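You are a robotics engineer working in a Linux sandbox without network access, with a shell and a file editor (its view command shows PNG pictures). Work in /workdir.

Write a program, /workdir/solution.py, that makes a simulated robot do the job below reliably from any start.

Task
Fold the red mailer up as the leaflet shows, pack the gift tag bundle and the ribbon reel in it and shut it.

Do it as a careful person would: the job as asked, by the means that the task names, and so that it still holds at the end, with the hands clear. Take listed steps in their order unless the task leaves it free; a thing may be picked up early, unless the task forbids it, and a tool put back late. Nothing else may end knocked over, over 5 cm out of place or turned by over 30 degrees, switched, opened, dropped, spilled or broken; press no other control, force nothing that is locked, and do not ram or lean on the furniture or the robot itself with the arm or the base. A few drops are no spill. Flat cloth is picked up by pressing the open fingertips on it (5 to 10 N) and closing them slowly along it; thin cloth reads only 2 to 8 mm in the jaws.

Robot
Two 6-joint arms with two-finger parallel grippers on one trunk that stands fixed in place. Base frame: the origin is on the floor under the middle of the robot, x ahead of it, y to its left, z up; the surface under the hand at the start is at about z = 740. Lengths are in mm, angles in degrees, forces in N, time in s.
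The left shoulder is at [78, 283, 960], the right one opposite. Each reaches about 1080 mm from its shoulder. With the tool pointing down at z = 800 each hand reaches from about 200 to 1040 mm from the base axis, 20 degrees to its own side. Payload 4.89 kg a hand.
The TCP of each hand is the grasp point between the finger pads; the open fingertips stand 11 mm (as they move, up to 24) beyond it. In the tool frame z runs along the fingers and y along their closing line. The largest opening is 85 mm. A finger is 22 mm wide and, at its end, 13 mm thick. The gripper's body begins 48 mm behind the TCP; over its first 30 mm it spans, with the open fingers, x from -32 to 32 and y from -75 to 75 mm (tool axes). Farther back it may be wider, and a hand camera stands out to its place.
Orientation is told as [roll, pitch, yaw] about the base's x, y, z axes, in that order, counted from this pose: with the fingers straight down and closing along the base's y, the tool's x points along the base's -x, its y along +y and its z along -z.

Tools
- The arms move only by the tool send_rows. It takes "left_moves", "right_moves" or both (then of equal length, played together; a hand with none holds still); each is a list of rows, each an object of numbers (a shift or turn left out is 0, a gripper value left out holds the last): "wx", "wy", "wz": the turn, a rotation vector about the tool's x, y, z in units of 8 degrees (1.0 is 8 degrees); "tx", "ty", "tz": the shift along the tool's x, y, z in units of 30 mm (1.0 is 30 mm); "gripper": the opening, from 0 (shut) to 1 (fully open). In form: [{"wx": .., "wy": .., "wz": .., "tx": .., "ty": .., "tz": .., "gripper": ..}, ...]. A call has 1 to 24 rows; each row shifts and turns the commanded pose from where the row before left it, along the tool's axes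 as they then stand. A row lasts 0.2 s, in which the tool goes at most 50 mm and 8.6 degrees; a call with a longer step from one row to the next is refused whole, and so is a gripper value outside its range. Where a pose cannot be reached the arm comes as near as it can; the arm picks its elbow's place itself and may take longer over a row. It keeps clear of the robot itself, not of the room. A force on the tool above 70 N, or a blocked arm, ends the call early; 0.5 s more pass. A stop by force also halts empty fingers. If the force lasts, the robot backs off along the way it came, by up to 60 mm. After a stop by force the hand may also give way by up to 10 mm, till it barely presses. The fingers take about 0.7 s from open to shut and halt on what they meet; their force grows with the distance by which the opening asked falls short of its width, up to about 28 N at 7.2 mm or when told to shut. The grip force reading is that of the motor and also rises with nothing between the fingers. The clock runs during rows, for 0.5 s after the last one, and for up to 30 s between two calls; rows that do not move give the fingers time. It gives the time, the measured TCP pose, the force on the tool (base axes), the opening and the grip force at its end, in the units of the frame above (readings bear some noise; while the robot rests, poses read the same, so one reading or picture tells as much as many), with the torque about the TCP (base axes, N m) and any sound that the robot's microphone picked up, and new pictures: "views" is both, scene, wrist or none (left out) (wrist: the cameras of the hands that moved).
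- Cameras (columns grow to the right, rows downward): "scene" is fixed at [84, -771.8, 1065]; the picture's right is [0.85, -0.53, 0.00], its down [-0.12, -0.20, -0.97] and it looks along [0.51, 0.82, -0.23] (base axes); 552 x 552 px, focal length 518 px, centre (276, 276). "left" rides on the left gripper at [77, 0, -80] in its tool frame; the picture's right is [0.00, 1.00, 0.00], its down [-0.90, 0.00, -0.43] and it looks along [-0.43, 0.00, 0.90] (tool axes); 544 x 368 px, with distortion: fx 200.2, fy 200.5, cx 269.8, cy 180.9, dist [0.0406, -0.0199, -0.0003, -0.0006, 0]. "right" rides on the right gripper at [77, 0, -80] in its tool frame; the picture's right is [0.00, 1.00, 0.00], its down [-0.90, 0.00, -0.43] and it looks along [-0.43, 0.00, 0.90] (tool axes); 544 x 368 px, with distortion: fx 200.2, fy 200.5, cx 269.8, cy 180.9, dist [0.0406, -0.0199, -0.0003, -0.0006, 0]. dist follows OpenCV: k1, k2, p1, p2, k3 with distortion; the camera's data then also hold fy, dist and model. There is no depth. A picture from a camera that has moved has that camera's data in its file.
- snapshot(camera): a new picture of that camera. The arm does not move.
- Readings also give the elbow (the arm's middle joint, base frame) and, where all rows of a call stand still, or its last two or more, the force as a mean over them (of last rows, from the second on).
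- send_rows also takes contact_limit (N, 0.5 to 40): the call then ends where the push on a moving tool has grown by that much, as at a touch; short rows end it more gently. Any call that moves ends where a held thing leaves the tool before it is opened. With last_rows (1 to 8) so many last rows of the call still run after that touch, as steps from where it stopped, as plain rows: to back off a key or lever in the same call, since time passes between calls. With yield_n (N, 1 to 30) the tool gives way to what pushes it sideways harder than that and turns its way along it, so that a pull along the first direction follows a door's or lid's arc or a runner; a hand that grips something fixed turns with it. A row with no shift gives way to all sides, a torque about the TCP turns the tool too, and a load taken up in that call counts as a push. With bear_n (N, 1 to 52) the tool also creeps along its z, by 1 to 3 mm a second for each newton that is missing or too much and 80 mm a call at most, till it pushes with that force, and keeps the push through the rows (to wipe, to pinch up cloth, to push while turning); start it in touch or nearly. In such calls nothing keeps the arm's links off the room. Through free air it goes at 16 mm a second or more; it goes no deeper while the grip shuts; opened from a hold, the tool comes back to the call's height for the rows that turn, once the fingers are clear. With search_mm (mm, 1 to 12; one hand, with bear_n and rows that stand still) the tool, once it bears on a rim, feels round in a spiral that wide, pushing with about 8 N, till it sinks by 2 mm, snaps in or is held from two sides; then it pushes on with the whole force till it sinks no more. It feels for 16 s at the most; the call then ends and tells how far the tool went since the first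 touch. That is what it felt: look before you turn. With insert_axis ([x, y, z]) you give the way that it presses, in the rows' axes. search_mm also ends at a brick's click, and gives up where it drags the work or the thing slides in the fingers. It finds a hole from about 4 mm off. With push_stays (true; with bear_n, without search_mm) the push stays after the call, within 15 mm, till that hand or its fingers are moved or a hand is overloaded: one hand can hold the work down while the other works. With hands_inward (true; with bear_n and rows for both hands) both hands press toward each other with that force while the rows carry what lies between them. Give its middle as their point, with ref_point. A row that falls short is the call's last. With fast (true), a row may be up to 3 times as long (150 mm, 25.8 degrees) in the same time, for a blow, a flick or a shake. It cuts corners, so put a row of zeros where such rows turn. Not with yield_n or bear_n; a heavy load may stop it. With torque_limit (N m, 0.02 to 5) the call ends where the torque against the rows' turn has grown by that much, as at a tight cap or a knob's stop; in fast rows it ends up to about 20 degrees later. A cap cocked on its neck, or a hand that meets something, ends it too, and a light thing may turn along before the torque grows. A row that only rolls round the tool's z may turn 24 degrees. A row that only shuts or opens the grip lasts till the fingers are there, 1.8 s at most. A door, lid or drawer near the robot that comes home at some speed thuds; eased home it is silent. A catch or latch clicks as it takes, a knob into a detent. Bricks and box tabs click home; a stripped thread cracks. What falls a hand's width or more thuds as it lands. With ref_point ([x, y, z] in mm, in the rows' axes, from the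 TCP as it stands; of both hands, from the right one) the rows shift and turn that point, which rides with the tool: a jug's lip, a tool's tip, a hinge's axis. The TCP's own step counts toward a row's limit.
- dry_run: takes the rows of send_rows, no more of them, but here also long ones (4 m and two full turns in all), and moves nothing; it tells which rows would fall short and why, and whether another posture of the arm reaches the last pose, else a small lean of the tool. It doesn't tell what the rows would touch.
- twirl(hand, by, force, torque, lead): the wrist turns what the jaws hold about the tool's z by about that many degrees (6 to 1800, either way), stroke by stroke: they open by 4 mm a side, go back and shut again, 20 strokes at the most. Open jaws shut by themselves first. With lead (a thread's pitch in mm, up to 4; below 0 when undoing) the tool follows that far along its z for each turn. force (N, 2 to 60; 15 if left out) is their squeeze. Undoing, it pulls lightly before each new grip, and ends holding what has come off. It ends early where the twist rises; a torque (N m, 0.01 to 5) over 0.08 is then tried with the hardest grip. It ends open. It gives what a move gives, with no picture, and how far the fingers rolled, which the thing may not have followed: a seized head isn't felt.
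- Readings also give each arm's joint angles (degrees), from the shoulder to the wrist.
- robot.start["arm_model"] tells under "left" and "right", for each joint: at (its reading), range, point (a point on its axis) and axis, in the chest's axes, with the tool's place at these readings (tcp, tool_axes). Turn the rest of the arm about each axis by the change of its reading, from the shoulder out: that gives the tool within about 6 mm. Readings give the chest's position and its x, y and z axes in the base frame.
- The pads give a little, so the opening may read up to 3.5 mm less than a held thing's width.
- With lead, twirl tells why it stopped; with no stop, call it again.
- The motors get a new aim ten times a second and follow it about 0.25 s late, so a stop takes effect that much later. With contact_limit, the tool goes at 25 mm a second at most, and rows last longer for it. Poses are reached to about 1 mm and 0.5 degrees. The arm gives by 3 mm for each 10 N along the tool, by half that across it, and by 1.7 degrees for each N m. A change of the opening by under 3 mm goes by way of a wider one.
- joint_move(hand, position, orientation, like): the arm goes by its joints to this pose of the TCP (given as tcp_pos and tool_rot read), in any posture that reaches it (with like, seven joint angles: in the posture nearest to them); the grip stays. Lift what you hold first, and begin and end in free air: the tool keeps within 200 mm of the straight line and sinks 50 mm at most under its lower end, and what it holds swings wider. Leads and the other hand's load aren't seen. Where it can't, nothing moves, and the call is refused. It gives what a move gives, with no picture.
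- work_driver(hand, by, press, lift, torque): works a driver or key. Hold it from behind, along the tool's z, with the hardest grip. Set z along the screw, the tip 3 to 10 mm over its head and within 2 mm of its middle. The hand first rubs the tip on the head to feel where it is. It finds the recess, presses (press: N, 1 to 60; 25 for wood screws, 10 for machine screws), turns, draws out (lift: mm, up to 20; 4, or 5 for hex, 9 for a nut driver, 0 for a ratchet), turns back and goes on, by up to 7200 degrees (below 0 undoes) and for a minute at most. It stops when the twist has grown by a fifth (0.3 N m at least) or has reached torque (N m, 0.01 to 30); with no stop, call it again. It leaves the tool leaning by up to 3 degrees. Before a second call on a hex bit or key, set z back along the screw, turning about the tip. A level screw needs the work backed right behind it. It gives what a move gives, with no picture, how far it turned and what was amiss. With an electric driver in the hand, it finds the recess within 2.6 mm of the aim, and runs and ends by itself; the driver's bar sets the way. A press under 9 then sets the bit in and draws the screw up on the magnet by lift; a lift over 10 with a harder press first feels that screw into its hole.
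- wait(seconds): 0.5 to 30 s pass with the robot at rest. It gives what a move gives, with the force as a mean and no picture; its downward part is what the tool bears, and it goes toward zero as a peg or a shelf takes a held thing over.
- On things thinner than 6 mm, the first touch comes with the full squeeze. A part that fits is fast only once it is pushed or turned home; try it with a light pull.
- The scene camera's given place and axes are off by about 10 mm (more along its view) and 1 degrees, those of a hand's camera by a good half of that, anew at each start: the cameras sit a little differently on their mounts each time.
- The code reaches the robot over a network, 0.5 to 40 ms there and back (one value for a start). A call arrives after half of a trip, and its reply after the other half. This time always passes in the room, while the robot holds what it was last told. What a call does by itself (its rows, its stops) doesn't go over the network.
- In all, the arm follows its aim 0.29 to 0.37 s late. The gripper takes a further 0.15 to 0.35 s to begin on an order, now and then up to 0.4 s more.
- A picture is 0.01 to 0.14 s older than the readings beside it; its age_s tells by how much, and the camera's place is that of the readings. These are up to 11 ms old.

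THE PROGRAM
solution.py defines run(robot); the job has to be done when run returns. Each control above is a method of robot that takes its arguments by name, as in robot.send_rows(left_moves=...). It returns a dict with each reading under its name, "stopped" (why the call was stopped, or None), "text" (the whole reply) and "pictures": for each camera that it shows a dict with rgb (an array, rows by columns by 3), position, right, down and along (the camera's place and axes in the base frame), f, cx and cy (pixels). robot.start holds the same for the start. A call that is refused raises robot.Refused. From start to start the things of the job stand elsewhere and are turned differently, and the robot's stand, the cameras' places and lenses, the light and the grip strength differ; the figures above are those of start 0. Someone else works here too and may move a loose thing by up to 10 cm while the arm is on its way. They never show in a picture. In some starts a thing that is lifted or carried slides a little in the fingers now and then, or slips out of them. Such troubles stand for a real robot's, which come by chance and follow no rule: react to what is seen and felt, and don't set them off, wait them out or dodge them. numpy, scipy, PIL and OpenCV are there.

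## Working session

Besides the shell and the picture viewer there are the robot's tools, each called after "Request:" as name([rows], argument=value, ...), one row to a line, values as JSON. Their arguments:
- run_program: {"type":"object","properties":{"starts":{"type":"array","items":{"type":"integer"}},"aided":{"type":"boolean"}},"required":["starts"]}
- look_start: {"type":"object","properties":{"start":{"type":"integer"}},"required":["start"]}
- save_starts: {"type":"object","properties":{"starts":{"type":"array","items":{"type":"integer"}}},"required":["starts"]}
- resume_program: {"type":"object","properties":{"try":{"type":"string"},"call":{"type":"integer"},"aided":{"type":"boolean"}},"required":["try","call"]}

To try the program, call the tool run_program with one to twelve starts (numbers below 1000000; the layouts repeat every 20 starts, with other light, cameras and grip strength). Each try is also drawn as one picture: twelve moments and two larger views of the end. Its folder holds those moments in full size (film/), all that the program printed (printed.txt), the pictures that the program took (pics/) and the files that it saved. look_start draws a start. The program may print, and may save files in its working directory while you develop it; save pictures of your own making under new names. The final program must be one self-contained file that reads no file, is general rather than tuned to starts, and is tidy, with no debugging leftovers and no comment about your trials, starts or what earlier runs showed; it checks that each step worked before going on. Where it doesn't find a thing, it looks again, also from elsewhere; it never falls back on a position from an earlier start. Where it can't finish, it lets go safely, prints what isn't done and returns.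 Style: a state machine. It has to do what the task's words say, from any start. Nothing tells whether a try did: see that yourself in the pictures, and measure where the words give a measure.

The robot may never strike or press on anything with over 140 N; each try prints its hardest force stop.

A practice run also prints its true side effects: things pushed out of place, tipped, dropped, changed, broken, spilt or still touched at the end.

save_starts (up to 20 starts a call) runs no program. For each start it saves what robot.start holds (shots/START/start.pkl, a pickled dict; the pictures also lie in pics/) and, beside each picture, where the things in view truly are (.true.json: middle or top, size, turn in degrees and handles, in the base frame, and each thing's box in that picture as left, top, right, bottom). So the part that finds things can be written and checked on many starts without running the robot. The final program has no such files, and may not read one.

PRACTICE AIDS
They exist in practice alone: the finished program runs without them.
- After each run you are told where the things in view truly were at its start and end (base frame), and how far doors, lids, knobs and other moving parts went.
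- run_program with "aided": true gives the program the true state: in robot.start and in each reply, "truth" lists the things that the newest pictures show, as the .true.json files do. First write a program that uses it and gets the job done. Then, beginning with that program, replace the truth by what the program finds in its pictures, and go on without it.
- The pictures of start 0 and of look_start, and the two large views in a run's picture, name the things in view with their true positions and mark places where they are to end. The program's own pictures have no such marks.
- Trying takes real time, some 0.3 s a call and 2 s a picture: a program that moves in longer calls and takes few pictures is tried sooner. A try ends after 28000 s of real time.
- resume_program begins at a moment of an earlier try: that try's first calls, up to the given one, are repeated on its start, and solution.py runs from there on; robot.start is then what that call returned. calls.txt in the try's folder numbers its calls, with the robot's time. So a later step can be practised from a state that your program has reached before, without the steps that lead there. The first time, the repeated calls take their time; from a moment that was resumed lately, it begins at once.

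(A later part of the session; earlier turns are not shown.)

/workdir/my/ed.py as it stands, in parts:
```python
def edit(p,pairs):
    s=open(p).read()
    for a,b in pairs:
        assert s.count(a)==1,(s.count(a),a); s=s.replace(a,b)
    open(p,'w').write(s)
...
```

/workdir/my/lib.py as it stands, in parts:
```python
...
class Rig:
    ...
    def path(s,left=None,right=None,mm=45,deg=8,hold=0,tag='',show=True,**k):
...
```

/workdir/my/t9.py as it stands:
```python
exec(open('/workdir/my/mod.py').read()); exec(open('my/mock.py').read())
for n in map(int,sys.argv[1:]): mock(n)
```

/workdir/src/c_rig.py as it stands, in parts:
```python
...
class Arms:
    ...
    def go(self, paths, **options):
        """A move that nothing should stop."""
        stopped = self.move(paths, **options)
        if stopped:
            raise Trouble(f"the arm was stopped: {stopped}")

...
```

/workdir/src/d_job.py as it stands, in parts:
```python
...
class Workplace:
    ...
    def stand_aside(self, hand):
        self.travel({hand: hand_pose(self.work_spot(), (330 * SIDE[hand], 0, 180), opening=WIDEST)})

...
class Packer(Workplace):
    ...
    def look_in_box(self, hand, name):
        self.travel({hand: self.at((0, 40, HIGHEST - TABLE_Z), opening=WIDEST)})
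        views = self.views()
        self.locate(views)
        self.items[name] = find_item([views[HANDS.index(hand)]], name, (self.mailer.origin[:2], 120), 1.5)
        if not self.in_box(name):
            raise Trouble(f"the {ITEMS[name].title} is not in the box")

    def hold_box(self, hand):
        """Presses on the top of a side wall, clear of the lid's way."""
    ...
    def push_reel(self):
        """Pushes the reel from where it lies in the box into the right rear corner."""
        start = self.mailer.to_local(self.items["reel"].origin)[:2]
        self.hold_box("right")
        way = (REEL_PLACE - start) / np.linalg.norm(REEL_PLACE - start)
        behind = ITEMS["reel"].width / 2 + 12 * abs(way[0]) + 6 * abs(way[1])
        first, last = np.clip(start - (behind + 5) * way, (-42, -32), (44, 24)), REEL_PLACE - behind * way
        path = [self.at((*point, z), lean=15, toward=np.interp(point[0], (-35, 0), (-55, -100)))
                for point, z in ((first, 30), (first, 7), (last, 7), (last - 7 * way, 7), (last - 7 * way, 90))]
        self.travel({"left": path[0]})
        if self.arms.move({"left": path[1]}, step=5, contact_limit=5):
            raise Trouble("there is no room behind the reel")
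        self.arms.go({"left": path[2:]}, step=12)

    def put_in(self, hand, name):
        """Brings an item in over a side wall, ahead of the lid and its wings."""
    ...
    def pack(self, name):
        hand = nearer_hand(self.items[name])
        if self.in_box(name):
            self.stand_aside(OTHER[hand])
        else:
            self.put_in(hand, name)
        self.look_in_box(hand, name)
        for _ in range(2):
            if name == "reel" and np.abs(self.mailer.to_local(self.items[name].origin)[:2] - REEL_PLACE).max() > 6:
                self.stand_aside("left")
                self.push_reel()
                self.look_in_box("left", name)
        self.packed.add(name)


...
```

```bash
cd /workdir; cat src/a_geom.py src/c_rig.py
```

```text
import re
from collections import Counter, namedtuple
from functools import partial

import cv2
import numpy as np
from scipy.ndimage import map_coordinates
from scipy.spatial.transform import Rotation

HANDS = ("left", "right")
SIDE = {"left": -1, "right": 1}
OTHER = {"left": "right", "right": "left"}
TABLE_Z = 740.0
FACING = -90  # the mailer's yaw with its front wall toward the robot


class Trouble(Exception):
    """A step did not work."""


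def vec(*values):
    return np.array(values, float)


def sin(degrees):
    return np.sin(np.radians(degrees))


def cos(degrees):
    return np.cos(np.radians(degrees))


def wrap(degrees):
    return (degrees + 180) % 360 - 180


def turn(axis, degrees):
    axis = np.eye(3)["xyz".index(axis)] if isinstance(axis, str) else vec(*axis)
    return cv2.Rodrigues(axis / np.linalg.norm(axis) * np.radians(degrees))[0]


# ------------------------------------------------------------------------------------------------ the mailer
# Mailer frame: origin on the table under the middle of the base, X to the right, Y toward the lid, Z up.
CARD = 1.6
WALL_Y, LID_Y, FLAP_Y = 50.9, 108.3, 207.8
SIDE_X, TOP_X, INNER_X, EDGE_X = 80.9, 137.9, 142.7, 198.3
EAR_X, WING_X, WING_EDGE_X = 78.5, 72.5, 121.4


def panel_table():
    """name -> (parent, point on the crease, crease axis, outline in the flat blank)"""
    def symmetric(half):
        return half + [(-x, y) for x, y in reversed(half) if x]

    ear = [(EAR_X, 52.7), (120.8, 52.7), (125.4, 57.7), (125.4, 90.6), (100.5, 105), (EAR_X, 106.6)]
    wing = [(WING_X, 110.5), (81, 112), (89, 115.3), (97, 121), (105, 129), (113.5, 140), (WING_EDGE_X, 152.4),
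            (WING_EDGE_X, 185.8), (WING_X, 203.3)]
    front = [(0, -97.5), (7.4, -100.6), (10.5, -108.2), (EAR_X, -108.2), (EAR_X, -WALL_Y)]
    flap = [(68.3, FLAP_Y), (68.3, 237.3), (66.2, 247.3), (57.5, 256.5), (46.8, 259.2)]
    table = {
        "base": (None, None, None, symmetric([(SIDE_X, -WALL_Y), (SIDE_X, WALL_Y)])),
        "front": ("base", (0, -WALL_Y), (-1, 0), symmetric(front)),
        "back": ("base", (0, WALL_Y), (1, 0), symmetric([(EAR_X, WALL_Y), (EAR_X, LID_Y)])),
        "lid": ("back", (0, LID_Y), (1, 0), symmetric([(WING_X, LID_Y), (WING_X, FLAP_Y)])),
        "flap": ("lid", (0, FLAP_Y), (1, 0), symmetric(flap)),
    }
    for hand, s in SIDE.items():
        for name, parent, outline in (
                ("front ear", "front", [(x, -y) for x, y in ear]),
                ("back ear", "back", ear),
                ("outer", "base", [(SIDE_X, -52.2), (TOP_X, -52.2), (TOP_X, 52.2), (SIDE_X, 52.2)]),
                ("top", f"{hand} outer", [(TOP_X, -48.8), (INNER_X, -48.8), (INNER_X, 48.8), (TOP_X, 48.8)]),
                ("inner", f"{hand} top", [(INNER_X, -48.7), (EDGE_X, -45.8), (EDGE_X, 45.8), (INNER_X, 48.7)]),
                ("wing", "lid", wing)):
            table[f"{hand} {name}"] = (parent, (s * outline[0][0], 0), (0, -s), [(s * x, y) for x, y in outline])
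    return table


PANELS = panel_table()


class Mailer:
    """Where the mailer is (x, y, z, yaw) and how far each of its creases is folded, in degrees."""

    def __init__(self, x, y, z, yaw):
        self.state = {"x": x, "y": y, "z": z, "yaw": yaw, **{name: 0.0 for name in PANELS if name != "base"}}

    def __getitem__(self, key):
        return self.state[key]

    def but(self, changes):
        other = Mailer(0, 0, 0, 0)
        other.state = {**self.state, **changes}
        return other

    @property
    def origin(self):
        return vec(self["x"], self["y"], self["z"])

    @property
    def axes(self):
        return turn("z", self["yaw"])

    def to_world(self, points):
        return np.asarray(points, float) @ self.axes.T + self.origin

    def to_local(self, points):
        return (np.asarray(points, float) - self.origin) @ self.axes

    def frames(self):
        """name -> (R, t), which take a point of the flat blank to where it now is in the base frame."""
        frames = {"base": (self.axes, self.origin)}
        for name, (parent, point, axis, _) in PANELS.items():
            if parent:
                R, t = frames[parent]
                fold, pivot = turn((*axis, 0), self[name]), vec(*point, CARD / 2)
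                frames[name] = (R @ fold, t + R @ (pivot - fold @ pivot))
        return frames

    def outlines(self):
        return {name: np.array([(x, y, CARD / 2) for x, y in PANELS[name][3]]) @ R.T + t
                for name, (R, t) in self.frames().items()}


def bench(x, y):
    """A frame on the table with the axes of a mailer that faces the robot."""
    return Mailer(x, y, TABLE_Z, FACING)


# ------------------------------------------------------------------------------------------------ moving
Pose = namedtuple("Pose", "position axes opening")
DOWN = np.diag([-1.0, 1, -1])
WIDEST = 85.0
GIVE = vec(0.15, 0.15, 0.3)  # mm for each newton, along the tool's axes
PAD_X, PAD_Y = 11.0, 6.5  # half the width of a pad, and its thickness


def tip_length(opening):
    """How far the fingertips stand beyond the TCP."""
    return float(np.interp(opening, [0, 20, 42.5, 60, 75, 85], [24.3, 24.3, 22.5, 19.3, 15, 11]))


def hand_pose(frame, point, camera=-90, lean=0, toward=0, opening=0, offset=(0, 0)):
    """The pose with the fingertips at `point` of `frame`.

    The hand's camera stands out along the heading `camera`; then the hand leans by `lean` to the heading `toward`.
    `offset` (tool x, y) picks a point of the tips' plane other than its middle."""
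    axes = frame.axes @ turn((-sin(toward), cos(toward), 0), lean) @ turn("z", camera + 180) @ DOWN
    return Pose(frame.to_world(point) - axes @ vec(*offset, tip_length(opening)), axes, opening)


def clasp(mailer, panel, point, origin, camera, opening=0):
    """The pose with the fingers astride `panel` and, once shut, their tips at its `point`.

    They come from the heading `origin`, and the camera is to the left (1) or right (-1) of that heading.
    Point and heading are those of the flat blank."""
    R, t = mailer.frames()[panel]
    x, z = camera * vec(-sin(origin), cos(origin), 0), -vec(cos(origin), sin(origin), 0)
    axes = R @ np.array([x, np.cross(z, x), z]).T
    return Pose(R @ vec(*point, CARD / 2) + t - axes[:, 2] * tip_length(0), axes, opening)


def backed(pose, distance, opening=None):
    return shifted(pose, -distance * pose.axes[:, 2], opening)


def shifted(pose, shift, opening=None):
    return Pose(pose.position + shift, pose.axes, pose.opening if opening is None else opening)


def raised(pose, height, opening=None):
    return shifted(pose, vec(0, 0, height), opening)


def tip_of(pose):
    return pose.position + pose.axes[:, 2] * tip_length(pose.opening)


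class Arms:
    """Both arms. Turns paths of poses into the rows that the robot takes, and keeps track of what was ordered."""

    def __init__(self, robot):
        self.robot, self.reading = robot, robot.start
        self.aim, self.sounds = {}, ""
        self.pressing = {}  # hand -> the force with which it keeps pressing down
        self.laden = None  # the hand that carries an item
        for hand in HANDS:
            self.aim[hand] = self.pose(hand)._replace(opening=min(WIDEST, max(0.0, self.opening(hand))))

    def opening(self, hand):
        return self.reading[f"{hand}_opening"]

    def force(self, hand):
        return vec(*self.reading.get(f"{hand}_mean force", self.reading[f"{hand}_force"]))

    def pose(self, hand):
        axes = Rotation.from_euler("xyz", self.reading[f"{hand}_tool_rot"], degrees=True).as_matrix() @ DOWN
        return Pose(vec(*self.reading[f"{hand}_tcp_pos"]), axes, self.opening(hand))

    def tip(self, hand):
        return tip_of(self.pose(hand))

    def sync(self, hand):
        """Takes the order that the hand follows from where it is and how far its load bends it."""
        position, axes, _ = self.pose(hand)
        force = self.force(hand)
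        if np.linalg.norm(force) > 3:
            position = position - axes @ (GIVE * (force @ axes))
        self.aim[hand] = Pose(position, axes, self.aim[hand].opening)

    def plan(self, paths, step, spin):
        """The hands' poses row by row, beginning with their present ones."""
        paths = {hand: [path] if isinstance(path, Pose) else list(path) for hand, path in paths.items()}
        poses = {hand: [self.aim[hand]] for hand in paths}
        for i in range(max(map(len, paths.values()))):
            legs = {hand: (poses[hand][-1], path[min(i, len(path) - 1)]) for hand, path in paths.items()}
            turns = {hand: Rotation.from_matrix(a.axes.T @ b.axes).as_rotvec() for hand, (a, b) in legs.items()}
            count = max(max(np.linalg.norm(b.position - a.position) / step,
                            np.degrees(np.linalg.norm(turns[hand])) / spin, 1) for hand, (a, b) in legs.items())
            for share in np.linspace(0, 1, int(np.ceil(count - 1e-6)) + 1)[1:]:
                for hand, (a, b) in legs.items():
                    poses[hand].append(Pose(a.position + share * (b.position - a.position),
                                            a.axes @ cv2.Rodrigues(share * turns[hand])[0], b.opening))
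        return poses

    def move(self, paths, step=45, spin=8, hold=0, **options):
        """Leads each hand of `paths` (hand -> poses) through its poses; returns why it was stopped, if it was."""
        poses = {hand: path + path[-1:] * hold for hand, path in self.plan(paths, step, spin).items()}
        total = len(next(iter(poses.values()))) - 1
        for first in range(0, total, 24):
            parts = {hand: path[first:first + 25] for hand, path in poses.items()}
            rows = {f"{hand}_moves": list(map(self.row, part, part[1:])) for hand, part in parts.items()}
            self.reading = self.robot.send_rows(**rows, **options)
            stopped = self.reading["stopped"] or "".join(re.findall(r".*out of reach.*", self.reading["text"]))
            self.sounds += " ".join(re.findall(r"heard: .*", self.reading["text"]))
            row = re.search(r"row (\d+)", stopped or "")
            done = min(first + (int(row[1]) if row else 24), total)
            for hand, path in poses.items():
                self.aim[hand] = path[done]
                if stopped or "bear_n" in options:
                    self.sync(hand)
            if stopped and "left the tool" in stopped and not self.laden:
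                for hand in self.pressing.keys() - poses.keys():
                    self.press(hand, self.pressing[hand])
                return self.move({hand: path[done:] for hand, path in poses.items()}, step, spin, **options)
            if stopped:
                return stopped
        return None

    @staticmethod
    def row(a, b):
        shift = (b.position - a.position) @ a.axes / 30
        spin = Rotation.from_matrix(a.axes.T @ b.axes).as_rotvec(degrees=True) / 8
        row = {key: round(float(value), 6) for key, value in zip(("tx", "ty", "tz", "wx", "wy", "wz"), (*shift, *spin))}
        if b.opening != a.opening:
            row["gripper"] = float(np.clip(b.opening / WIDEST, 0, 1))
        return row

    def go(self, paths, **options):
        """A move that nothing should stop."""
        stopped = self.move(paths, **options)
        if stopped:
            raise Trouble(f"the arm was stopped: {stopped}")

    def feel(self, hand, shift, limit=2.5, step=1.2):
        """Creeps by `shift` and tells whether the hand touched something on the way."""
        return bool(self.move({hand: shifted(self.aim[hand], shift)}, step=step, contact_limit=limit))

    def press(self, hand, force):
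        """Presses straight down with `force` and keeps doing so."""
        axis = [float(a) for a in vec(0, 0, -1) @ self.aim[hand].axes]
        self.pressing[hand] = force
        self.go({hand: self.aim[hand]}, hold=5, bear_n=force, push_stays=True, insert_axis=axis)

    def ease_off(self, hand):
        """Ends the push of `press`."""
        if self.pressing.pop(hand, None):
            self.sync(hand)
            self.go({hand: raised(self.pose(hand), 12, self.aim[hand].opening)}, step=8, hold=2)
            self.sync(hand)

    def grip(self, hand, opening):
        self.go({hand: self.aim[hand]._replace(opening=opening)})

    def wait(self, seconds):
        self.reading = self.robot.wait(seconds=seconds)

    def picture(self, hand):
        return self.robot.snapshot(camera=hand)["pictures"][hand]
```

```bash
cd /workdir; sed -n 295,316p src/d_job.py; cat b.py; cat S2; cat my/ed.py
```

```text
        if abs(self.arms.opening(hand) - ITEMS[name].width) > 5:
            raise Trouble(f"the {ITEMS[name].title} is not between the fingers")

    def set_down(self, hand, name, goal):
        """Lowers the item to the pose `goal`, or till it rests, and leaves it there."""
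        arms = self.arms
        arms.move({hand: raised(goal, -3, arms.aim[hand].opening)}, step=3, contact_limit=3)
        self.check_hold(hand, name)
        if arms.tip(hand)[2] > tip_of(goal)[2] + 25:
            arms.go({hand: raised(arms.aim[hand], 25)})
            raise Trouble(f"the {ITEMS[name].title} met something on its way down")
        arms.laden = None
        arms.go({hand: arms.aim[hand]._replace(opening=ITEMS[name].width + 6)}, hold=3)
        arms.go({hand: raised(arms.aim[hand], 80)}, step=25)

    def in_box(self, name):
        frame = self.items[name]
        return bool(frame) and all(np.abs(self.mailer.to_local(frame.origin)[:2]) < (SIDE_X - 15, WALL_Y - 10))

    def look_in_box(self, hand, name):
        self.travel({hand: self.at((0, 40, HIGHEST - TABLE_Z), opening=WIDEST)})
        views = self.views()
#!/usr/bin/env python3
"""b.py final | b.py [stop=S] [from=RUN_startN:CALL] [extra=file]"""
import sys,glob,pickle,base64
src=''.join(open(f).read() for f in sorted(glob.glob('/workdir/src/[a-z]_*.py')))
a=dict((x.split('=',1)+[True])[:2] for x in sys.argv[1:])
if 'final' not in a:
    saved=''
    if 'from' in a:
        r,n=a['from'].split(':'); d=glob.glob(f'/workdir/runs/{r}*')[0]
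        S=[s for s in pickle.load(open(d+'/states.pkl','rb')) if s[1]==int(n)][0]
        saved=base64.b64encode(S[2]).decode(); print('resume',d.split('/')[-1],S[:2])
    if 'extra' in a: src+='\n'+open(a['extra']).read()
    src+=f"\nSTOP={a.get('stop')!r}\nSAVED={saved!r}\n"+open('/workdir/my/dev.py').read()
compile(src,'s','exec'); open('/workdir/solution.py','w').write(src)
#!/bin/bash
# S2 RUN: troubles, repeated states and end state for each start
for d in runs/${1}*; do echo "--- $d $(grep -E '^#' $d/log.txt | tail -1 | cut -d' ' -f1,2) repeats: $(grep '^==' $d/log.txt | sed -E 's/^== (.*) at call.*/\1/' | sort | uniq -d | tr '\n' ',')"; grep -B1 -E '^!!' $d/log.txt | grep -E '^(!!|#)' | grep -v withdraw | cut -c1-${2:-150} | head -${3:-8}; grep TRUE $d/log.txt; done
def edit(p,pairs):
    s=open(p).read()
    for a,b in pairs:
        assert s.count(a)==1,(s.count(a),a); s=s.replace(a,b)
    open(p,'w').write(s)
def between(a,b,p='src/d_job.py'):
    s=open(p).read(); i=s.index(a); return s[i:s.index(b,i)]
```

```bash
cd /workdir; python3 - <<'E'
import sys; sys.path.insert(0,'my')
from ed import *
edit('src/d_job.py',[('''                self.stand_aside("left")
                self.push_reel()
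                self.look_in_box("left", name)
''','''                self.push_reel()
                self.look_in_box("right", name)
'''),
('''        self.hold_box("right")
        way = (REEL''','''        self.stand_aside("left")
        self.hold_box("right")
        way = (REEL'''),
('''        self.arms.go({"left": path[2:]}, step=12)
''','''        self.arms.go({"left": path[2:]}, step=12)
        self.stand_aside("left")
''')])
E
./b.py && timeout 200 python3 my/t9.py 4 2>&1 | tail -30
```

```text
4 (585, 80, -175)  | packr/push_reel:ARMS=20link/box
```

Request:
run_program(starts=[64,68,80,85,87,91,92,95,96,97,63,73], aided=true)

```text
start 64: the program ran to its end; ended at 754 s after 323 calls; force stops 5, the hardest at 72 N; side effects: none; picture: runs/059_start64/film.png
truly, at the start (base frame, mm): red mailer middle [585.0, 80.0, 741.0], turned -175.0 degrees; gift tag bundle middle [512.0, 331.0, 748.0], turned 113.0 degrees; red mailer inside top [585.0, 76.0, 742.0], turned -175.0 degrees; ribbon reel middle [665.0, -334.0, 749.0], turned -73.0 degrees; red mailer tuck flap middle [606.0, -152.0, 741.0], turned to -0.0 degrees (shut 90.0, open 0.0); red mailer lid middle [599.0, -77.0, 741.0], turned to -0.0 degrees (shut 90.0, open 0.0); red mailer right lid wing middle [506.0, -86.0, 741.0], turned to 0.0 degrees (shut 90.0, open 0.0); red mailer left lid wing middle [692.0, -70.0, 741.0], turned to 0.0 degrees (shut 90.0, open 0.0); red mailer left front ear middle [678.0, 167.0, 741.0], turned to -0.0 degrees (shut 90.0, open 0.0); red mailer back wall middle [592.0, 1.0, 741.0], turned to -0.0 degrees (shut 90.0, open 0.0); red mailer front wall middle [578.0, 159.0, 741.0], turned to 0.0 degrees (shut 90.0, open 0.0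); red mailer right back ear middle [491.0, -6.0, 741.0], turned to 0.0 degrees (shut 90.0, open 0.0); red mailer left wall top middle [724.0, 93.0, 741.0], turned to -0.0 degrees (shut 90.0, open 0.0); red mailer left outer wall middle [694.0, 90.0, 741.0], turned to -0.0 degrees (shut 90.0, open 0.0); red mailer left back ear middle [692.0, 12.0, 741.0], turned to 0.0 degrees (shut 90.0, open 0.0); red mailer left inner wall middle [754.0, 96.0, 741.0], turned to -0.0 degrees (shut 90.0, open 0.0)
truly, at the end (base frame, mm): red mailer middle [499.0, 30.0, 741.0], turned -95.0 degrees; gift tag bundle middle [512.0, 331.0, 748.0], turned 113.0 degrees; red mailer inside top [503.0, 29.0, 742.0], turned -95.0 degrees; ribbon reel middle [665.0, -334.0, 749.0], turned -73.0 degrees; red mailer tuck flap middle [605.0, 20.0, 914.0], turned to 0.2 degrees (shut 90.0, open 0.0); red mailer left lid wing middle [590.0, 116.0, 844.0], turned to 0.5 degrees (shut 90.0, open 0.0); red mailer right lid wing middle [562.0, -65.0, 848.0], turned to 38.3 degrees (shut 90.0, open 0.0); red mailer right inner wall middle [488.0, -95.0, 815.0], turned to 73.9 degrees (shut 90.0, open 0.0); red mailer lid middle [582.0, 22.0, 843.0], turned to -0.7 degrees (shut 90.0, open 0.0); red mailer right wall top middle [489.0, -80.0, 791.0], turned to -73.6 degrees (shut 90.0, open 0.0); red mailer left back ear middle [543.0, 104.0, 773.0], turned to 90.2 degrees (shut 90.0, open 0.0); red mailer right back ear middle [530.0, -52.0, 773.0], turned to 88.6 degrees (shut 90.0, open 0.0); red mailer right outer wall middle [491.0, -64.0, 766.0], turned to 61.8 degrees (shut 90.0, open 0.0); red mailer right front ear middle [461.0, -41.0, 769.0], turned to 102.4 degrees (shut 90.0, open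 0.0); red mailer left front ear middle [475.0, 109.0, 769.0], turned to 93.3 degrees (shut 90.0, open 0.0); red mailer back wall middle [558.0, 24.0, 768.0], turned to 72.6 degrees (shut 90.0, open 0.0)
truly, parts that move: red mailer tuck flap turns from 90 (shut) to 0 (open) degrees: -0 at the start, -0 to 0.3 on the way, 0.2 at the end; red mailer lid turns from 90 (shut) to 0 (open) degrees: -0 at the start, -1.9 to 7.3 on the way, -0.7 at the end; red mailer right lid wing turns from 90 (shut) to 0 (open) degrees: 0 at the start, 0 to 77.5 on the way, 38.3 at the end; red mailer left lid wing turns from 90 (shut) to 0 (open) degrees: 0 at the start, 0 to 0.7 on the way, 0.5 at the end; red mailer left front ear turns from 90 (shut) to 0 (open) degrees: -0 at the start, -18 to 161.1 on the way, 93.3 at the end; red mailer back wall turns from 90 (shut) to 0 (open) degrees: -0 at the start, -0.1 to 106.1 on the way, 72.6 at the end; red mailer front wall turns from 90 (shut) to 0 (open) degrees: 0 at the start, 0 to 146.7 on the way, 86.3 at the end; red mailer right back ear turns from 90 (shut) to 0 (open) degrees: 0 at the start, -11.9 to 152 on the way, 88.6 at the end
roll_side right: the arm was stopped: stopped in row 11 (right hand): the force on the tool passed its limit at 71 N (the readings are from after the 
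roll_side right: the arm was stopped: stopped in row 12 (right hand): the force on the tool passed its limit at 72 N (the readings are from after the 
roll_side right: the arm was stopped: stopped in row 11 (right hand): the force on the tool passed its limit at 72 N (the readings are from after the 
roll_side right: the arm was stopped: stopped in row 13 (right hand): the force on the tool passed its limit at 72 N (the readings are from after the 
roll_side right: the arm was stopped: stopped in row 8 (right hand): the force on the tool passed its limit at 70 N (the readings are from after the s
Not done: place and the steps after it.

start 68: the program ran to its end; ended at 854 s after 364 calls; force stops 4, the hardest at 82 N; side effects: none; picture: runs/059_start68/film.png
truly, at the start (base frame, mm): red mailer middle [459.0, -51.0, 741.0], turned -72.0 degrees; gift tag bundle middle [399.0, 186.0, 748.0], turned -179.0 degrees; red mailer inside top [463.0, -49.0, 742.0], turned -72.0 degrees; ribbon reel middle [448.0, -265.0, 749.0], turned 156.0 degrees; red mailer left lid wing middle [582.0, 87.0, 741.0], turned to 0.0 degrees (shut 90.0, open 0.0); red mailer left back ear middle [503.0, 69.0, 741.0], turned to 0.0 degrees (shut 90.0, open 0.0); red mailer left inner wall middle [408.0, 112.0, 741.0], turned to -0.0 degrees (shut 90.0, open 0.0); red mailer left wall top middle [417.0, 83.0, 741.0], turned to -0.0 degrees (shut 90.0, open 0.0); red mailer left outer wall middle [426.0, 54.0, 741.0], turned to -0.0 degrees (shut 90.0, open 0.0); red mailer lid middle [610.0, -2.0, 741.0], turned to -0.0 degrees (shut 90.0, open 0.0); red mailer tuck flap middle [681.0, 20.0, 741.0], turned to -0.0 degrees (shut 90.0, open 0.0); red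 mailer back wall middle [535.0, -26.0, 741.0], turned to -0.0 degrees (shut 90.0, open 0.0); red mailer right inner wall middle [511.0, -213.0, 741.0], turned to -0.0 degrees (shut 90.0, open 0.0); red mailer right wall top middle [502.0, -184.0, 741.0], turned to -0.0 degrees (shut 90.0, open 0.0); red mailer left front ear middle [355.0, 22.0, 741.0], turned to -0.0 degrees (shut 90.0, open 0.0); red mailer right outer wall middle [493.0, -155.0, 741.0], turned to -0.0 degrees (shut 90.0, open 0.0)
truly, at the end (base frame, mm): red mailer middle [416.0, 1.0, 741.0], turned -90.0 degrees; gift tag bundle middle [542.0, 302.0, 748.0], turned 179.0 degrees; red mailer inside top [420.0, 1.0, 742.0], turned -90.0 degrees; ribbon reel middle [432.0, -293.0, 749.0], turned 155.0 degrees; red mailer right lid wing middle [480.0, -86.0, 850.0], turned to 48.0 degrees (shut 90.0, open 0.0); red mailer right inner wall middle [416.0, -125.0, 814.0], turned to 85.4 degrees (shut 90.0, open 0.0); red mailer tuck flap middle [515.0, 0.0, 917.0], turned to 0.2 degrees (shut 90.0, open 0.0); red mailer right wall top middle [416.0, -113.0, 789.0], turned to -74.8 degrees (shut 90.0, open 0.0); red mailer left lid wing middle [495.0, 94.0, 845.0], turned to 0.5 degrees (shut 90.0, open 0.0); red mailer lid middle [495.0, 0.0, 844.0], turned to -1.0 degrees (shut 90.0, open 0.0); red mailer right back ear middle [453.0, -78.0, 773.0], turned to 89.9 degrees (shut 90.0, open 0.0); red mailer right outer wall middle [416.0, -95.0, 765.0], turned to 58.1 degrees (shut 90.0, open 0.0); red mailer right front ear middle [386.0, -78.0, 769.0], turned to 90.0 degrees (shut 90.0, open 0.0); red mailer front wall middle [364.0, 1.0, 769.0], turned to 86.4 degrees (shut 90.0, open 0.0); red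 mailer back wall middle [475.0, 0.0, 769.0], turned to 75.5 degrees (shut 90.0, open 0.0); red mailer left back ear middle [453.0, 81.0, 773.0], turned to 85.2 degrees (shut 90.0, open 0.0)
truly, parts that move: red mailer left lid wing turns from 90 (shut) to 0 (open) degrees: 0 at the start, 0 to 0.7 on the way, 0.5 at the end; red mailer left back ear turns from 90 (shut) to 0 (open) degrees: 0 at the start, -17.3 to 146.5 on the way, 85.2 at the end; red mailer left inner wall turns from 90 (shut) to 0 (open) degrees: -0 at the start, -0 to 1.5 on the way, 0.5 at the end; red mailer left wall top turns from 90 (shut) to 0 (open) degrees: -0 at the start, -1.1 to 0.3 on the way, -0.5 at the end; red mailer left outer wall turns from 90 (shut) to 0 (open) degrees: -0 at the start, -1.5 to 0.5 on the way, 0.4 at the end; red mailer lid turns from 90 (shut) to 0 (open) degrees: -0 at the start, -1.6 to 8.8 on the way, -1 at the end; red mailer tuck flap turns from 90 (shut) to 0 (open) degrees: -0 at the start, -0 to 0.3 on the way, 0.2 at the end; red mailer back wall turns from 90 (shut) to 0 (open) degrees: -0 at the start, -0.1 to 106.4 on the way, 75.5 at the end
roll_side right: the inner wall has not come down
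roll_side right: the arm was stopped: stopped in row 11 (right hand): the force on the tool passed its limit at 82 N (the readings are from after the 
roll_side right: the arm was stopped: stopped in row 12 (right hand): the force on the tool passed its limit at 72 N (the readings are from after the 
roll_side right: the arm was stopped: stopped in row 12 (right hand): the force on the tool passed its limit at 72 N (the readings are from after the 
roll_side right: the arm was stopped: stopped in row 12 (right hand): the force on the tool passed its limit at 72 N (the readings are from after the 
Not done: roll_side right and the steps after it.

start 80: the program ran to its end; ended at 1143 s after 493 calls; force stops 4, the hardest at 77 N; side effects: none; picture: runs/059_start80/film.png
truly, at the start (base frame, mm): red mailer middle [680.0, 227.0, 742.0], turned -99.0 degrees; gift tag bundle middle [520.0, 401.0, 748.0], turned 109.0 degrees; red mailer inside top [684.0, 227.0, 743.0], turned -99.0 degrees; ribbon reel middle [642.0, -355.0, 749.0], turned 62.0 degrees; red mailer left front ear middle [618.0, 338.0, 742.0], turned to -0.0 degrees (shut 90.0, open 0.0); red mailer right inner wall middle [654.0, 59.0, 742.0], turned to -0.0 degrees (shut 90.0, open 0.0); red mailer right wall top middle [659.0, 89.0, 742.0], turned to -0.0 degrees (shut 90.0, open 0.0); red mailer front wall middle [602.0, 239.0, 741.0], turned to 0.0 degrees (shut 90.0, open 0.0); red mailer right outer wall middle [663.0, 119.0, 742.0], turned to -0.0 degrees (shut 90.0, open 0.0); red mailer left wall top middle [701.0, 366.0, 742.0], turned to -0.0 degrees (shut 90.0, open 0.0); red mailer left outer wall middle [697.0, 335.0, 742.0], turned to -0.0 degrees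 (shut 90.0, open 0.0); red mailer left inner wall middle [706.0, 396.0, 742.0], turned to -0.0 degrees (shut 90.0, open 0.0); red mailer right back ear middle [742.0, 116.0, 742.0], turned to -0.0 degrees (shut 90.0, open 0.0); red mailer right front ear middle [588.0, 140.0, 741.0], turned to 0.1 degrees (shut 90.0, open 0.0); red mailer right lid wing middle [823.0, 111.0, 743.0], turned to -0.0 degrees (shut 90.0, open 0.0); red mailer left back ear middle [772.0, 315.0, 743.0], turned to 0.0 degrees (shut 90.0, open 0.0)
truly, at the end (base frame, mm): red mailer middle [633.0, 15.0, 741.0], turned -91.0 degrees; gift tag bundle middle [773.0, 420.0, 748.0], turned -179.0 degrees; red mailer inside top [637.0, 15.0, 742.0], turned -91.0 degrees; ribbon reel middle [642.0, -355.0, 749.0], turned 62.0 degrees; red mailer tuck flap middle [619.0, 15.0, 904.0], turned to 1.5 degrees (shut 90.0, open 0.0); red mailer right lid wing middle [647.0, -76.0, 836.0], turned to 31.0 degrees (shut 90.0, open 0.0); red mailer left lid wing middle [660.0, 108.0, 841.0], turned to 0.5 degrees (shut 90.0, open 0.0); red mailer right inner wall middle [630.0, -118.0, 810.0], turned to -61.4 degrees (shut 90.0, open 0.0); red mailer lid middle [659.0, 14.0, 841.0], turned to 32.6 degrees (shut 90.0, open 0.0); red mailer right wall top middle [631.0, -102.0, 786.0], turned to 64.3 degrees (shut 90.0, open 0.0); red mailer right front ear middle [600.0, -58.0, 769.0], turned to 102.5 degrees (shut 90.0, open 0.0); red mailer right outer wall middle [631.0, -85.0, 763.0], turned to 49.2 degrees (shut 90.0, open 0.0); red mailer right back ear middle [661.0, -65.0, 768.0], turned to 88.8 degrees (shut 90.0, open 0.0); red mailer left back ear middle [664.0, 93.0, 768.0], turned to 88.4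 degrees (shut 90.0, open 0.0); red mailer left front ear middle [604.0, 93.0, 769.0], turned to 91.3 degrees (shut 90.0, open 0.0); red mailer back wall middle [685.0, 14.0, 770.0], turned to 89.1 degrees (shut 90.0, open 0.0)
truly, parts that move: red mailer left front ear turns from 90 (shut) to 0 (open) degrees: -0 at the start, -12 to 157.8 on the way, 91.3 at the end; red mailer right inner wall turns from 90 (shut) to 0 (open) degrees: -0 at the start, -140 to 156 on the way, -61.4 at the end; red mailer right wall top turns from 90 (shut) to 0 (open) degrees: -0 at the start, -11.8 to 112.3 on the way, 64.3 at the end; red mailer front wall turns from 90 (shut) to 0 (open) degrees: 0 at the start, 0 to 145.1 on the way, 85.9 at the end; red mailer right outer wall turns from 90 (shut) to 0 (open) degrees: -0 at the start, -0.2 to 110.3 on the way, 49.2 at the end; red mailer left wall top turns from 90 (shut) to 0 (open) degrees: -0 at the start, -1 to 0.7 on the way, 0.2 at the end; red mailer left outer wall turns from 90 (shut) to 0 (open) degrees: -0 at the start, -1.5 to 0.9 on the way, 0 at the end; red mailer left inner wall turns from 90 (shut) to 0 (open) degrees: -0 at the start, -0.1 to 1.6 on the way, 0.3 at the end
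roll_side right: the arm was stopped: stopped in row 10 (right hand): the force on the tool passed its limit at 70 N (the readings are from after the 
roll_side right: the inner wall has not come down
roll_side right: the arm was stopped: stopped in row 13 (right hand): the force on the tool passed its limit at 72 N (the readings are from after the 
roll_side right: the arm was stopped: stopped in row 9 (right hand): the force on the tool passed its limit at 71 N (the readings are from after the s
fold_back: the arm was stopped: stopped in row 7 (right hand): the force on the tool passed its limit at 77 N (the readings are from after the stop); 
place: the mailer does not look as it should
place: the mailer has been moved
Not done: place and the steps after it.

start 85: the program ran to its end; ended at 857 s after 374 calls; force stops 5, the hardest at 76 N; side effects: none; picture: runs/059_start85/film.png
truly, at the start (base frame, mm): red mailer middle [515.0, -97.0, 741.0], turned -88.0 degrees; gift tag bundle middle [454.0, 215.0, 748.0], turned -24.0 degrees; red mailer inside top [519.0, -96.0, 742.0], turned -88.0 degrees; ribbon reel middle [391.0, -355.0, 749.0], turned 78.0 degrees; red mailer left inner wall middle [508.0, 74.0, 741.0], turned to 0.3 degrees (shut 90.0, open 0.0); red mailer left wall top middle [509.0, 44.0, 741.0], turned to 0.2 degrees (shut 90.0, open 0.0); red mailer left outer wall middle [510.0, 13.0, 742.0], turned to -0.7 degrees (shut 90.0, open 0.0); red mailer left back ear middle [588.0, 7.0, 742.0], turned to -0.0 degrees (shut 90.0, open 0.0); red mailer left lid wing middle [670.0, 4.0, 742.0], turned to -0.0 degrees (shut 90.0, open 0.0); red mailer left front ear middle [433.0, 1.0, 742.0], turned to -0.0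 degrees (shut 90.0, open 0.0); red mailer right inner wall middle [522.0, -267.0, 741.0], turned to 0.0 degrees (shut 90.0, open 0.0); red mailer right back ear middle [597.0, -194.0, 741.0], turned to 0.4 degrees (shut 90.0, open 0.0); red mailer right wall top middle [521.0, -237.0, 741.0], turned to 0.0 degrees (shut 90.0, open 0.0); red mailer right lid wing middle [678.0, -184.0, 741.0], turned to -0.0 degrees (shut 90.0, open 0.0); red mailer back wall middle [594.0, -93.0, 741.0], turned to -0.0 degrees (shut 90.0, open 0.0); red mailer right outer wall middle [519.0, -206.0, 741.0], turned to 0.3 degrees (shut 90.0, open 0.0)
truly, at the end (base frame, mm): red mailer middle [406.0, 36.0, 741.0], turned -94.0 degrees; gift tag bundle middle [454.0, 296.0, 748.0], turned 0.0 degrees; red mailer inside top [410.0, 36.0, 742.0], turned -94.0 degrees; ribbon reel middle [438.0, -374.0, 749.0], turned -157.0 degrees; red mailer tuck flap middle [526.0, 29.0, 909.0], turned to 0.7 degrees (shut 90.0, open 0.0); red mailer left lid wing middle [504.0, 124.0, 841.0], turned to 0.3 degrees (shut 90.0, open 0.0); red mailer right lid wing middle [481.0, -58.0, 846.0], turned to 36.2 degrees (shut 90.0, open 0.0); red mailer right inner wall middle [398.0, -84.0, 817.0], turned to 81.4 degrees (shut 90.0, open 0.0); red mailer lid middle [498.0, 31.0, 840.0], turned to -0.4 degrees (shut 90.0, open 0.0); red mailer right wall top middle [399.0, -74.0, 791.0], turned to -71.4 degrees (shut 90.0, open 0.0); red mailer right back ear middle [441.0, -45.0, 774.0], turned to 87.8 degrees (shut 90.0, open 0.0); red mailer left back ear middle [451.0, 113.0, 774.0], turned to 88.1 degrees (shut 90.0, open 0.0); red mailer right outer wall middle [400.0, -58.0, 766.0], turned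 to 61.9 degrees (shut 90.0, open 0.0); red mailer right front ear middle [370.0, -40.0, 769.0], turned to 89.3 degrees (shut 90.0, open 0.0); red mailer left front ear middle [380.0, 115.0, 769.0], turned to 93.6 degrees (shut 90.0, open 0.0); red mailer back wall middle [467.0, 32.0, 767.0], turned to 67.5 degrees (shut 90.0, open 0.0)
truly, parts that move: red mailer left inner wall turns from 90 (shut) to 0 (open) degrees: 0.3 at the start, 0.2 to 1.2 on the way, 0.5 at the end; red mailer left wall top turns from 90 (shut) to 0 (open) degrees: 0.2 at the start, -1.1 to 0.2 on the way, -0.5 at the end; red mailer left outer wall turns from 90 (shut) to 0 (open) degrees: -0.7 at the start, -0.7 to 0.9 on the way, 0 at the end; red mailer left back ear turns from 90 (shut) to 0 (open) degrees: -0 at the start, -12.8 to 151.1 on the way, 88.1 at the end; red mailer left lid wing turns from 90 (shut) to 0 (open) degrees: -0 at the start, -0 to 0.4 on the way, 0.3 at the end; red mailer left front ear turns from 90 (shut) to 0 (open) degrees: -0 at the start, -13 to 159.8 on the way, 93.6 at the end; red mailer right inner wall turns from 90 (shut) to 0 (open) degrees: 0 at the start, -8.9 to 156 on the way, 81.4 at the end; red mailer right back ear turns from 90 (shut) to 0 (open) degrees: 0.4 at the start, -12.8 to 149.7 on the way, 87.8 at the end
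roll_side right: the arm was stopped: stopped in row 12 (right hand): the force on the tool passed its limit at 76 N (the readings are from after the 
roll_side right: the arm was stopped: stopped in row 11 (right hand): the force on the tool passed its limit at 71 N (the readings are from after the 
roll_side right: the arm was stopped: stopped in row 11 (right hand): the force on the tool passed its limit at 71 N (the readings are from after the 
roll_side right: the arm was stopped: stopped in row 12 (right hand): the force on the tool passed its limit at 70 N (the readings are from after the 
roll_side right: the arm was stopped: stopped in row 13 (right hand): the force on the tool passed its limit at 72 N (the readings are from after the 
Not done: place and the steps after it.

start 87: the program ran to its end; ended at 695 s after 300 calls; force stops 2, the hardest at 72 N; side effects: none; picture: runs/059_start87/film.png
truly, at the start (base frame, mm): red mailer middle [718.0, 35.0, 741.0], turned -174.0 degrees; gift tag bundle middle [708.0, 229.0, 748.0], turned -11.0 degrees; red mailer inside top [718.0, 31.0, 742.0], turned -174.0 degrees; ribbon reel middle [673.0, -324.0, 749.0], turned -169.0 degrees; red mailer tuck flap middle [744.0, -197.0, 741.0], turned to -0.0 degrees (shut 90.0, open 0.0); red mailer right lid wing middle [643.0, -133.0, 741.0], turned to 0.0 degrees (shut 90.0, open 0.0); red mailer front wall middle [709.0, 114.0, 741.0], turned to 0.0 degrees (shut 90.0, open 0.0); red mailer lid middle [735.0, -122.0, 741.0], turned to -0.0 degrees (shut 90.0, open 0.0); red mailer right front ear middle [609.0, 101.0, 741.0], turned to -0.0 degrees (shut 90.0, open 0.0); red mailer left front ear middle [809.0, 124.0, 741.0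], turned to -0.0 degrees (shut 90.0, open 0.0); red mailer right back ear middle [627.0, -54.0, 741.0], turned to 0.0 degrees (shut 90.0, open 0.0); red mailer left lid wing middle [829.0, -113.0, 741.0], turned to 0.0 degrees (shut 90.0, open 0.0); red mailer back wall middle [727.0, -44.0, 741.0], turned to -0.0 degrees (shut 90.0, open 0.0); red mailer right outer wall middle [609.0, 23.0, 741.0], turned to -0.0 degrees (shut 90.0, open 0.0); red mailer left outer wall middle [827.0, 47.0, 741.0], turned to -0.0 degrees (shut 90.0, open 0.0); red mailer right wall top middle [578.0, 19.0, 741.0], turned to -0.0 degrees (shut 90.0, open 0.0)
truly, at the end (base frame, mm): red mailer middle [613.0, 32.0, 741.0], turned -130.0 degrees; gift tag bundle middle [804.0, 251.0, 748.0], turned -1.0 degrees; red mailer inside top [617.0, 29.0, 742.0], turned -130.0 degrees; ribbon reel middle [673.0, -324.0, 749.0], turned -169.0 degrees; red mailer right inner wall middle [569.0, -21.0, 827.0], turned to 70.5 degrees (shut 90.0, open 0.0); red mailer right lid wing middle [656.0, -120.0, 816.0], turned to 43.0 degrees (shut 90.0, open 0.0); red mailer right wall top middle [567.0, -24.0, 798.0], turned to -69.5 degrees (shut 90.0, open 0.0); red mailer right back ear middle [612.0, -63.0, 774.0], turned to 103.7 degrees (shut 90.0, open 0.0); red mailer tuck flap middle [765.0, -97.0, 847.0], turned to 0.3 degrees (shut 90.0, open 0.0); red mailer left front ear middle [628.0, 130.0, 775.0], turned to 74.5 degrees (shut 90.0, open 0.0); red mailer lid middle [719.0, -57.0, 804.0], turned to -0.8 degrees (shut 90.0, open 0.0); red mailer right outer wall middle [565.0, -26.0, 769.0], turned to 100.7 degrees (shut 90.0, open 0.0); red mailer right front ear middle [527.0,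 10.0, 775.0], turned to 106.0 degrees (shut 90.0, open 0.0); red mailer left back ear middle [710.0, 54.0, 775.0], turned to 87.3 degrees (shut 90.0, open 0.0); red mailer left inner wall middle [723.0, 162.0, 742.0], turned to 0.6 degrees (shut 90.0, open 0.0); red mailer left wall top middle [704.0, 139.0, 741.0], turned to -0.4 degrees (shut 90.0, open 0.0)
truly, parts that move: red mailer tuck flap turns from 90 (shut) to 0 (open) degrees: -0 at the start, -0 to 0.4 on the way, 0.3 at the end; red mailer right lid wing turns from 90 (shut) to 0 (open) degrees: 0 at the start, 0 to 80.9 on the way, 43 at the end; red mailer front wall turns from 90 (shut) to 0 (open) degrees: 0 at the start, 0 to 145.9 on the way, 49.6 at the end; red mailer lid turns from 90 (shut) to 0 (open) degrees: -0 at the start, -1.5 to 7.6 on the way, -0.8 at the end; red mailer right front ear turns from 90 (shut) to 0 (open) degrees: -0 at the start, -13.7 to 172.2 on the way, 106 at the end; red mailer left front ear turns from 90 (shut) to 0 (open) degrees: -0 at the start, -13.7 to 157 on the way, 74.5 at the end; red mailer right back ear turns from 90 (shut) to 0 (open) degrees: 0 at the start, -16.9 to 172.1 on the way, 103.7 at the end; red mailer left lid wing turns from 90 (shut) to 0 (open) degrees: 0 at the start, 0 to 0.5 on the way, 0.4 at the end
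roll_side right: the arm was stopped: stopped in row 11 (right hand): the force on the tool passed its limit at 72 N (the readings are from after the 
roll_side right: the arm was stopped: stopped in row 13 (right hand): the force on the tool passed its limit at 70 N (the readings are from after the 
place: the card is not between the fingers
place: the mailer has been moved
Not done: place and the steps after it.

start 91: the program ran to its end; ended at 789 s after 334 calls; force stops 5, the hardest at 74 N; side effects: none; picture: runs/059_start91/film.png
truly, at the start (base frame, mm): red mailer middle [485.0, -163.0, 741.0], turned -96.0 degrees; gift tag bundle middle [565.0, 97.0, 748.0], turned -63.0 degrees; red mailer inside top [489.0, -164.0, 742.0], turned -96.0 degrees; ribbon reel middle [396.0, -442.0, 749.0], turned 45.0 degrees; snow card middle [558.0, -740.0, 796.0], turned -90.0 degrees; mountain card middle [606.0, -740.0, 796.0], turned -90.0 degrees; village card middle [510.0, -740.0, 796.0], turned -90.0 degrees; backing card middle [654.0, -740.0, 796.0], turned -90.0 degrees; card holder middle [582.0, -740.0, 754.0], turned -90.0 degrees; red mailer left inner wall middle [502.0, 6.0, 741.0], turned to -0.0 degrees (shut 90.0, open 0.0); red mailer left lid wing middle [652.0, -86.0, 741.0], turned to 0.0 degrees (shut 90.0, open 0.0); red mailer left back ear middle [572.0, -71.0, 741.0], turned to 0.0 degrees (shut 90.0, open 0.0); red mailer left wall top middle [499.0, -24.0, 741.0], turned to -0.0 degrees (shut 90.0, open 0.0); red mailer left outer wall middle [496.0, -54.0, 741.0], turned to -0.0 degrees (shut 90.0, open 0.0); mailer leaflet middle [878.0, -104.0, 873.0], turned -91.0 degrees; frame lid middle [395.0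, -740.0, 753.0], turned -90.0 degrees
truly, at the end (base frame, mm): red mailer middle [402.0, 31.0, 741.0], turned -100.0 degrees; gift tag bundle middle [647.0, 232.0, 748.0], turned 0.0 degrees; red mailer inside top [406.0, 31.0, 742.0], turned -100.0 degrees; ribbon reel middle [396.0, -442.0, 749.0], turned 45.0 degrees; red mailer tuck flap middle [518.0, 10.0, 910.0], turned to 0.2 degrees (shut 90.0, open 0.0); red mailer left lid wing middle [508.0, 107.0, 842.0], turned to 0.4 degrees (shut 90.0, open 0.0); red mailer right lid wing middle [463.0, -70.0, 846.0], turned to 38.6 degrees (shut 90.0, open 0.0); red mailer right inner wall middle [379.0, -94.0, 814.0], turned to 71.3 degrees (shut 90.0, open 0.0); red mailer lid middle [490.0, 15.0, 840.0], turned to -0.5 degrees (shut 90.0, open 0.0); red mailer right wall top middle [382.0, -79.0, 790.0], turned to -69.6 degrees (shut 90.0, open 0.0); red mailer right back ear middle [427.0, -53.0, 774.0], turned to 88.6 degrees (shut 90.0, open 0.0); red mailer left back ear middle [455.0, 102.0, 774.0], turned to 87.8 degrees (shut 90.0, open 0.0); red mailer right outer wall middle [385.0, -62.0, 766.0], turned to 59.8 degrees (shut 90.0, open 0.0); red mailer right front ear middle [352.0, -34.0, 773.0], turned to 103.4 degrees (shut 90.0, open 0.0); red mailer left front ear middle [380.0, 115.0, 773.0], turned to 91.0 degrees (shut 90.0, open 0.0); red mailer left wall top middle [427.0, 170.0, 741.0], turned to -0.3 degrees (shut 90.0, open 0.0)
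truly, parts that move: red mailer left inner wall turns from 90 (shut) to 0 (open) degrees: -0 at the start, -0 to 1.1 on the way, 0.5 at the end; red mailer left lid wing turns from 90 (shut) to 0 (open) degrees: 0 at the start, 0 to 0.6 on the way, 0.4 at the end; red mailer left back ear turns from 90 (shut) to 0 (open) degrees: 0 at the start, -14.3 to 150.6 on the way, 87.8 at the end; red mailer left wall top turns from 90 (shut) to 0 (open) degrees: -0 at the start, -1 to -0 on the way, -0.3 at the end; red mailer left outer wall turns from 90 (shut) to 0 (open) degrees: -0 at the start, -0.3 to 0.6 on the way, 0.1 at the end; red mailer back wall turns from 90 (shut) to 0 (open) degrees: -0 at the start, -0.1 to 106.7 on the way, 68.7 at the end; red mailer right outer wall turns from 90 (shut) to 0 (open) degrees: -0 at the start, -0.2 to 106.9 on the way, 59.8 at the end; red mailer front wall turns from 90 (shut) to 0 (open) degrees: 0 at the start, 0 to 145.9 on the way, 74.8 at the end
roll_side right: the arm was stopped: stopped in row 11 (right hand): the force on the tool passed its limit at 74 N (the readings are from after the 
roll_side right: the arm was stopped: stopped in row 8 (right hand): the force on the tool passed its limit at 73 N (the readings are from after the s
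roll_side right: the arm was stopped: stopped in row 13 (right hand): the force on the tool passed its limit at 70 N (the readings are from after the 
roll_side right: the arm was stopped: stopped in row 12 (right hand): the force on the tool passed its limit at 72 N (the readings are from after the 
roll_side right: the arm was stopped: stopped in row 12 (right hand): the force on the tool passed its limit at 71 N (the readings are from after the 
Not done: place and the steps after it.

start 92: the program ran to its end; ended at 606 s after 256 calls; force stops 2, the hardest at 82 N; side effects: none; picture: runs/059_start92/film.png
truly, at the start (base frame, mm): red mailer middle [420.0, 60.0, 741.0], turned -35.0 degrees; gift tag bundle middle [369.0, 268.0, 748.0], turned 59.0 degrees; red mailer inside top [423.0, 63.0, 742.0], turned -35.0 degrees; ribbon reel middle [432.0, -340.0, 749.0], turned -25.0 degrees; red mailer tuck flap middle [553.0, 252.0, 741.0], turned to -0.0 degrees (shut 90.0, open 0.0); red mailer right front ear middle [459.0, -61.0, 741.0], turned to -0.0 degrees (shut 90.0, open 0.0); red mailer right inner wall middle [561.0, -37.0, 741.0], turned to -0.0 degrees (shut 90.0, open 0.0); red mailer lid middle [510.0, 190.0, 741.0], turned to -0.0 degrees (shut 90.0, open 0.0); red mailer right wall top middle [536.0, -20.0, 741.0], turned to -0.0 degrees (shut 90.0, open 0.0); red mailer right lid wing middle [588.0, 137.0, 741.0], turned to 0.0 degrees (shut 90.0, open 0.0); red mailer right outer wall middle [511.0, -2.0, 741.0], turned to -0.0 degrees (shut 90.0, open 0.0); red mailer left lid wing middle [434.0, 244.0, 741.0], turned to 0.0 degrees (shut 90.0, open 0.0); red mailer front wall middle [375.0, -5.0, 741.0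], turned to 0.0 degrees (shut 90.0, open 0.0); red mailer back wall middle [466.0, 125.0, 741.0], turned to -0.0 degrees (shut 90.0, open 0.0); red mailer right back ear middle [547.0, 67.0, 741.0], turned to 0.0 degrees (shut 90.0, open 0.0); red mailer left back ear middle [382.0, 181.0, 741.0], turned to 0.0 degrees (shut 90.0, open 0.0)
truly, at the end (base frame, mm): red mailer middle [559.0, 0.0, 741.0], turned -91.0 degrees; gift tag bundle middle [385.0, 333.0, 748.0], turned 0.0 degrees; red mailer inside top [563.0, 0.0, 742.0], turned -91.0 degrees; ribbon reel middle [432.0, -340.0, 749.0], turned -25.0 degrees; red mailer tuck flap middle [541.0, 0.0, 902.0], turned to 1.5 degrees (shut 90.0, open 0.0); red mailer right lid wing middle [574.0, -92.0, 835.0], turned to 26.4 degrees (shut 90.0, open 0.0); red mailer left lid wing middle [584.0, 93.0, 840.0], turned to 0.5 degrees (shut 90.0, open 0.0); red mailer right inner wall middle [557.0, -141.0, 804.0], turned to -55.8 degrees (shut 90.0, open 0.0); red mailer lid middle [583.0, 0.0, 840.0], turned to 34.5 degrees (shut 90.0, open 0.0); red mailer right wall top middle [557.0, -124.0, 780.0], turned to 66.1 degrees (shut 90.0, open 0.0); red mailer right front ear middle [527.0, -75.0, 769.0], turned to 97.2 degrees (shut 90.0, open 0.0); red mailer right back ear middle [587.0, -81.0, 768.0], turned to 85.2 degrees (shut 90.0, open 0.0); red mailer right outer wall middle [558.0, -103.0, 759.0], turned to 40.0 degrees (shut 90.0, open 0.0); red mailer left back ear middle [589.0, 79.0, 768.0], turned to 86.9 degrees (shut 90.0, open 0.0); red mailer left front ear middle [529.0, 77.0, 769.0], turned to 93.4 degrees (shut 90.0, open 0.0); red mailer back wall middle [611.0, -1.0, 770.0], turned to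 89.1 degrees (shut 90.0, open 0.0)
truly, parts that move: red mailer tuck flap turns from 90 (shut) to 0 (open) degrees: -0 at the start, -0 to 6.6 on the way, 1.5 at the end; red mailer right front ear turns from 90 (shut) to 0 (open) degrees: -0 at the start, -17.4 to 160.8 on the way, 97.2 at the end; red mailer right inner wall turns from 90 (shut) to 0 (open) degrees: -0 at the start, -140 to 156 on the way, -55.8 at the end; red mailer lid turns from 90 (shut) to 0 (open) degrees: -0 at the start, -1.3 to 63.5 on the way, 34.5 at the end; red mailer right wall top turns from 90 (shut) to 0 (open) degrees: -0 at the start, -7.7 to 120.9 on the way, 66.1 at the end; red mailer right lid wing turns from 90 (shut) to 0 (open) degrees: 0 at the start, 0 to 73.3 on the way, 26.4 at the end; red mailer right outer wall turns from 90 (shut) to 0 (open) degrees: -0 at the start, -0 to 96.5 on the way, 40 at the end; red mailer left lid wing turns from 90 (shut) to 0 (open) degrees: 0 at the start, 0 to 0.7 on the way, 0.5 at the end
roll_side right: the arm was stopped: stopped in row 10 (right hand): the force on the tool passed its limit at 76 N (the readings are from after the 
fold_back: the arm was stopped: stopped in row 7 (right hand): the force on the tool passed its limit at 82 N (the readings are from after the stop); 
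place: the mailer has been moved
place: the mailer has been moved
place: the mailer has been moved
Not done: place and the steps after it.

start 95: the program ran to its end; ended at 270 s after 151 calls; force stops 0; side effects: none; picture: runs/059_start95/film.png
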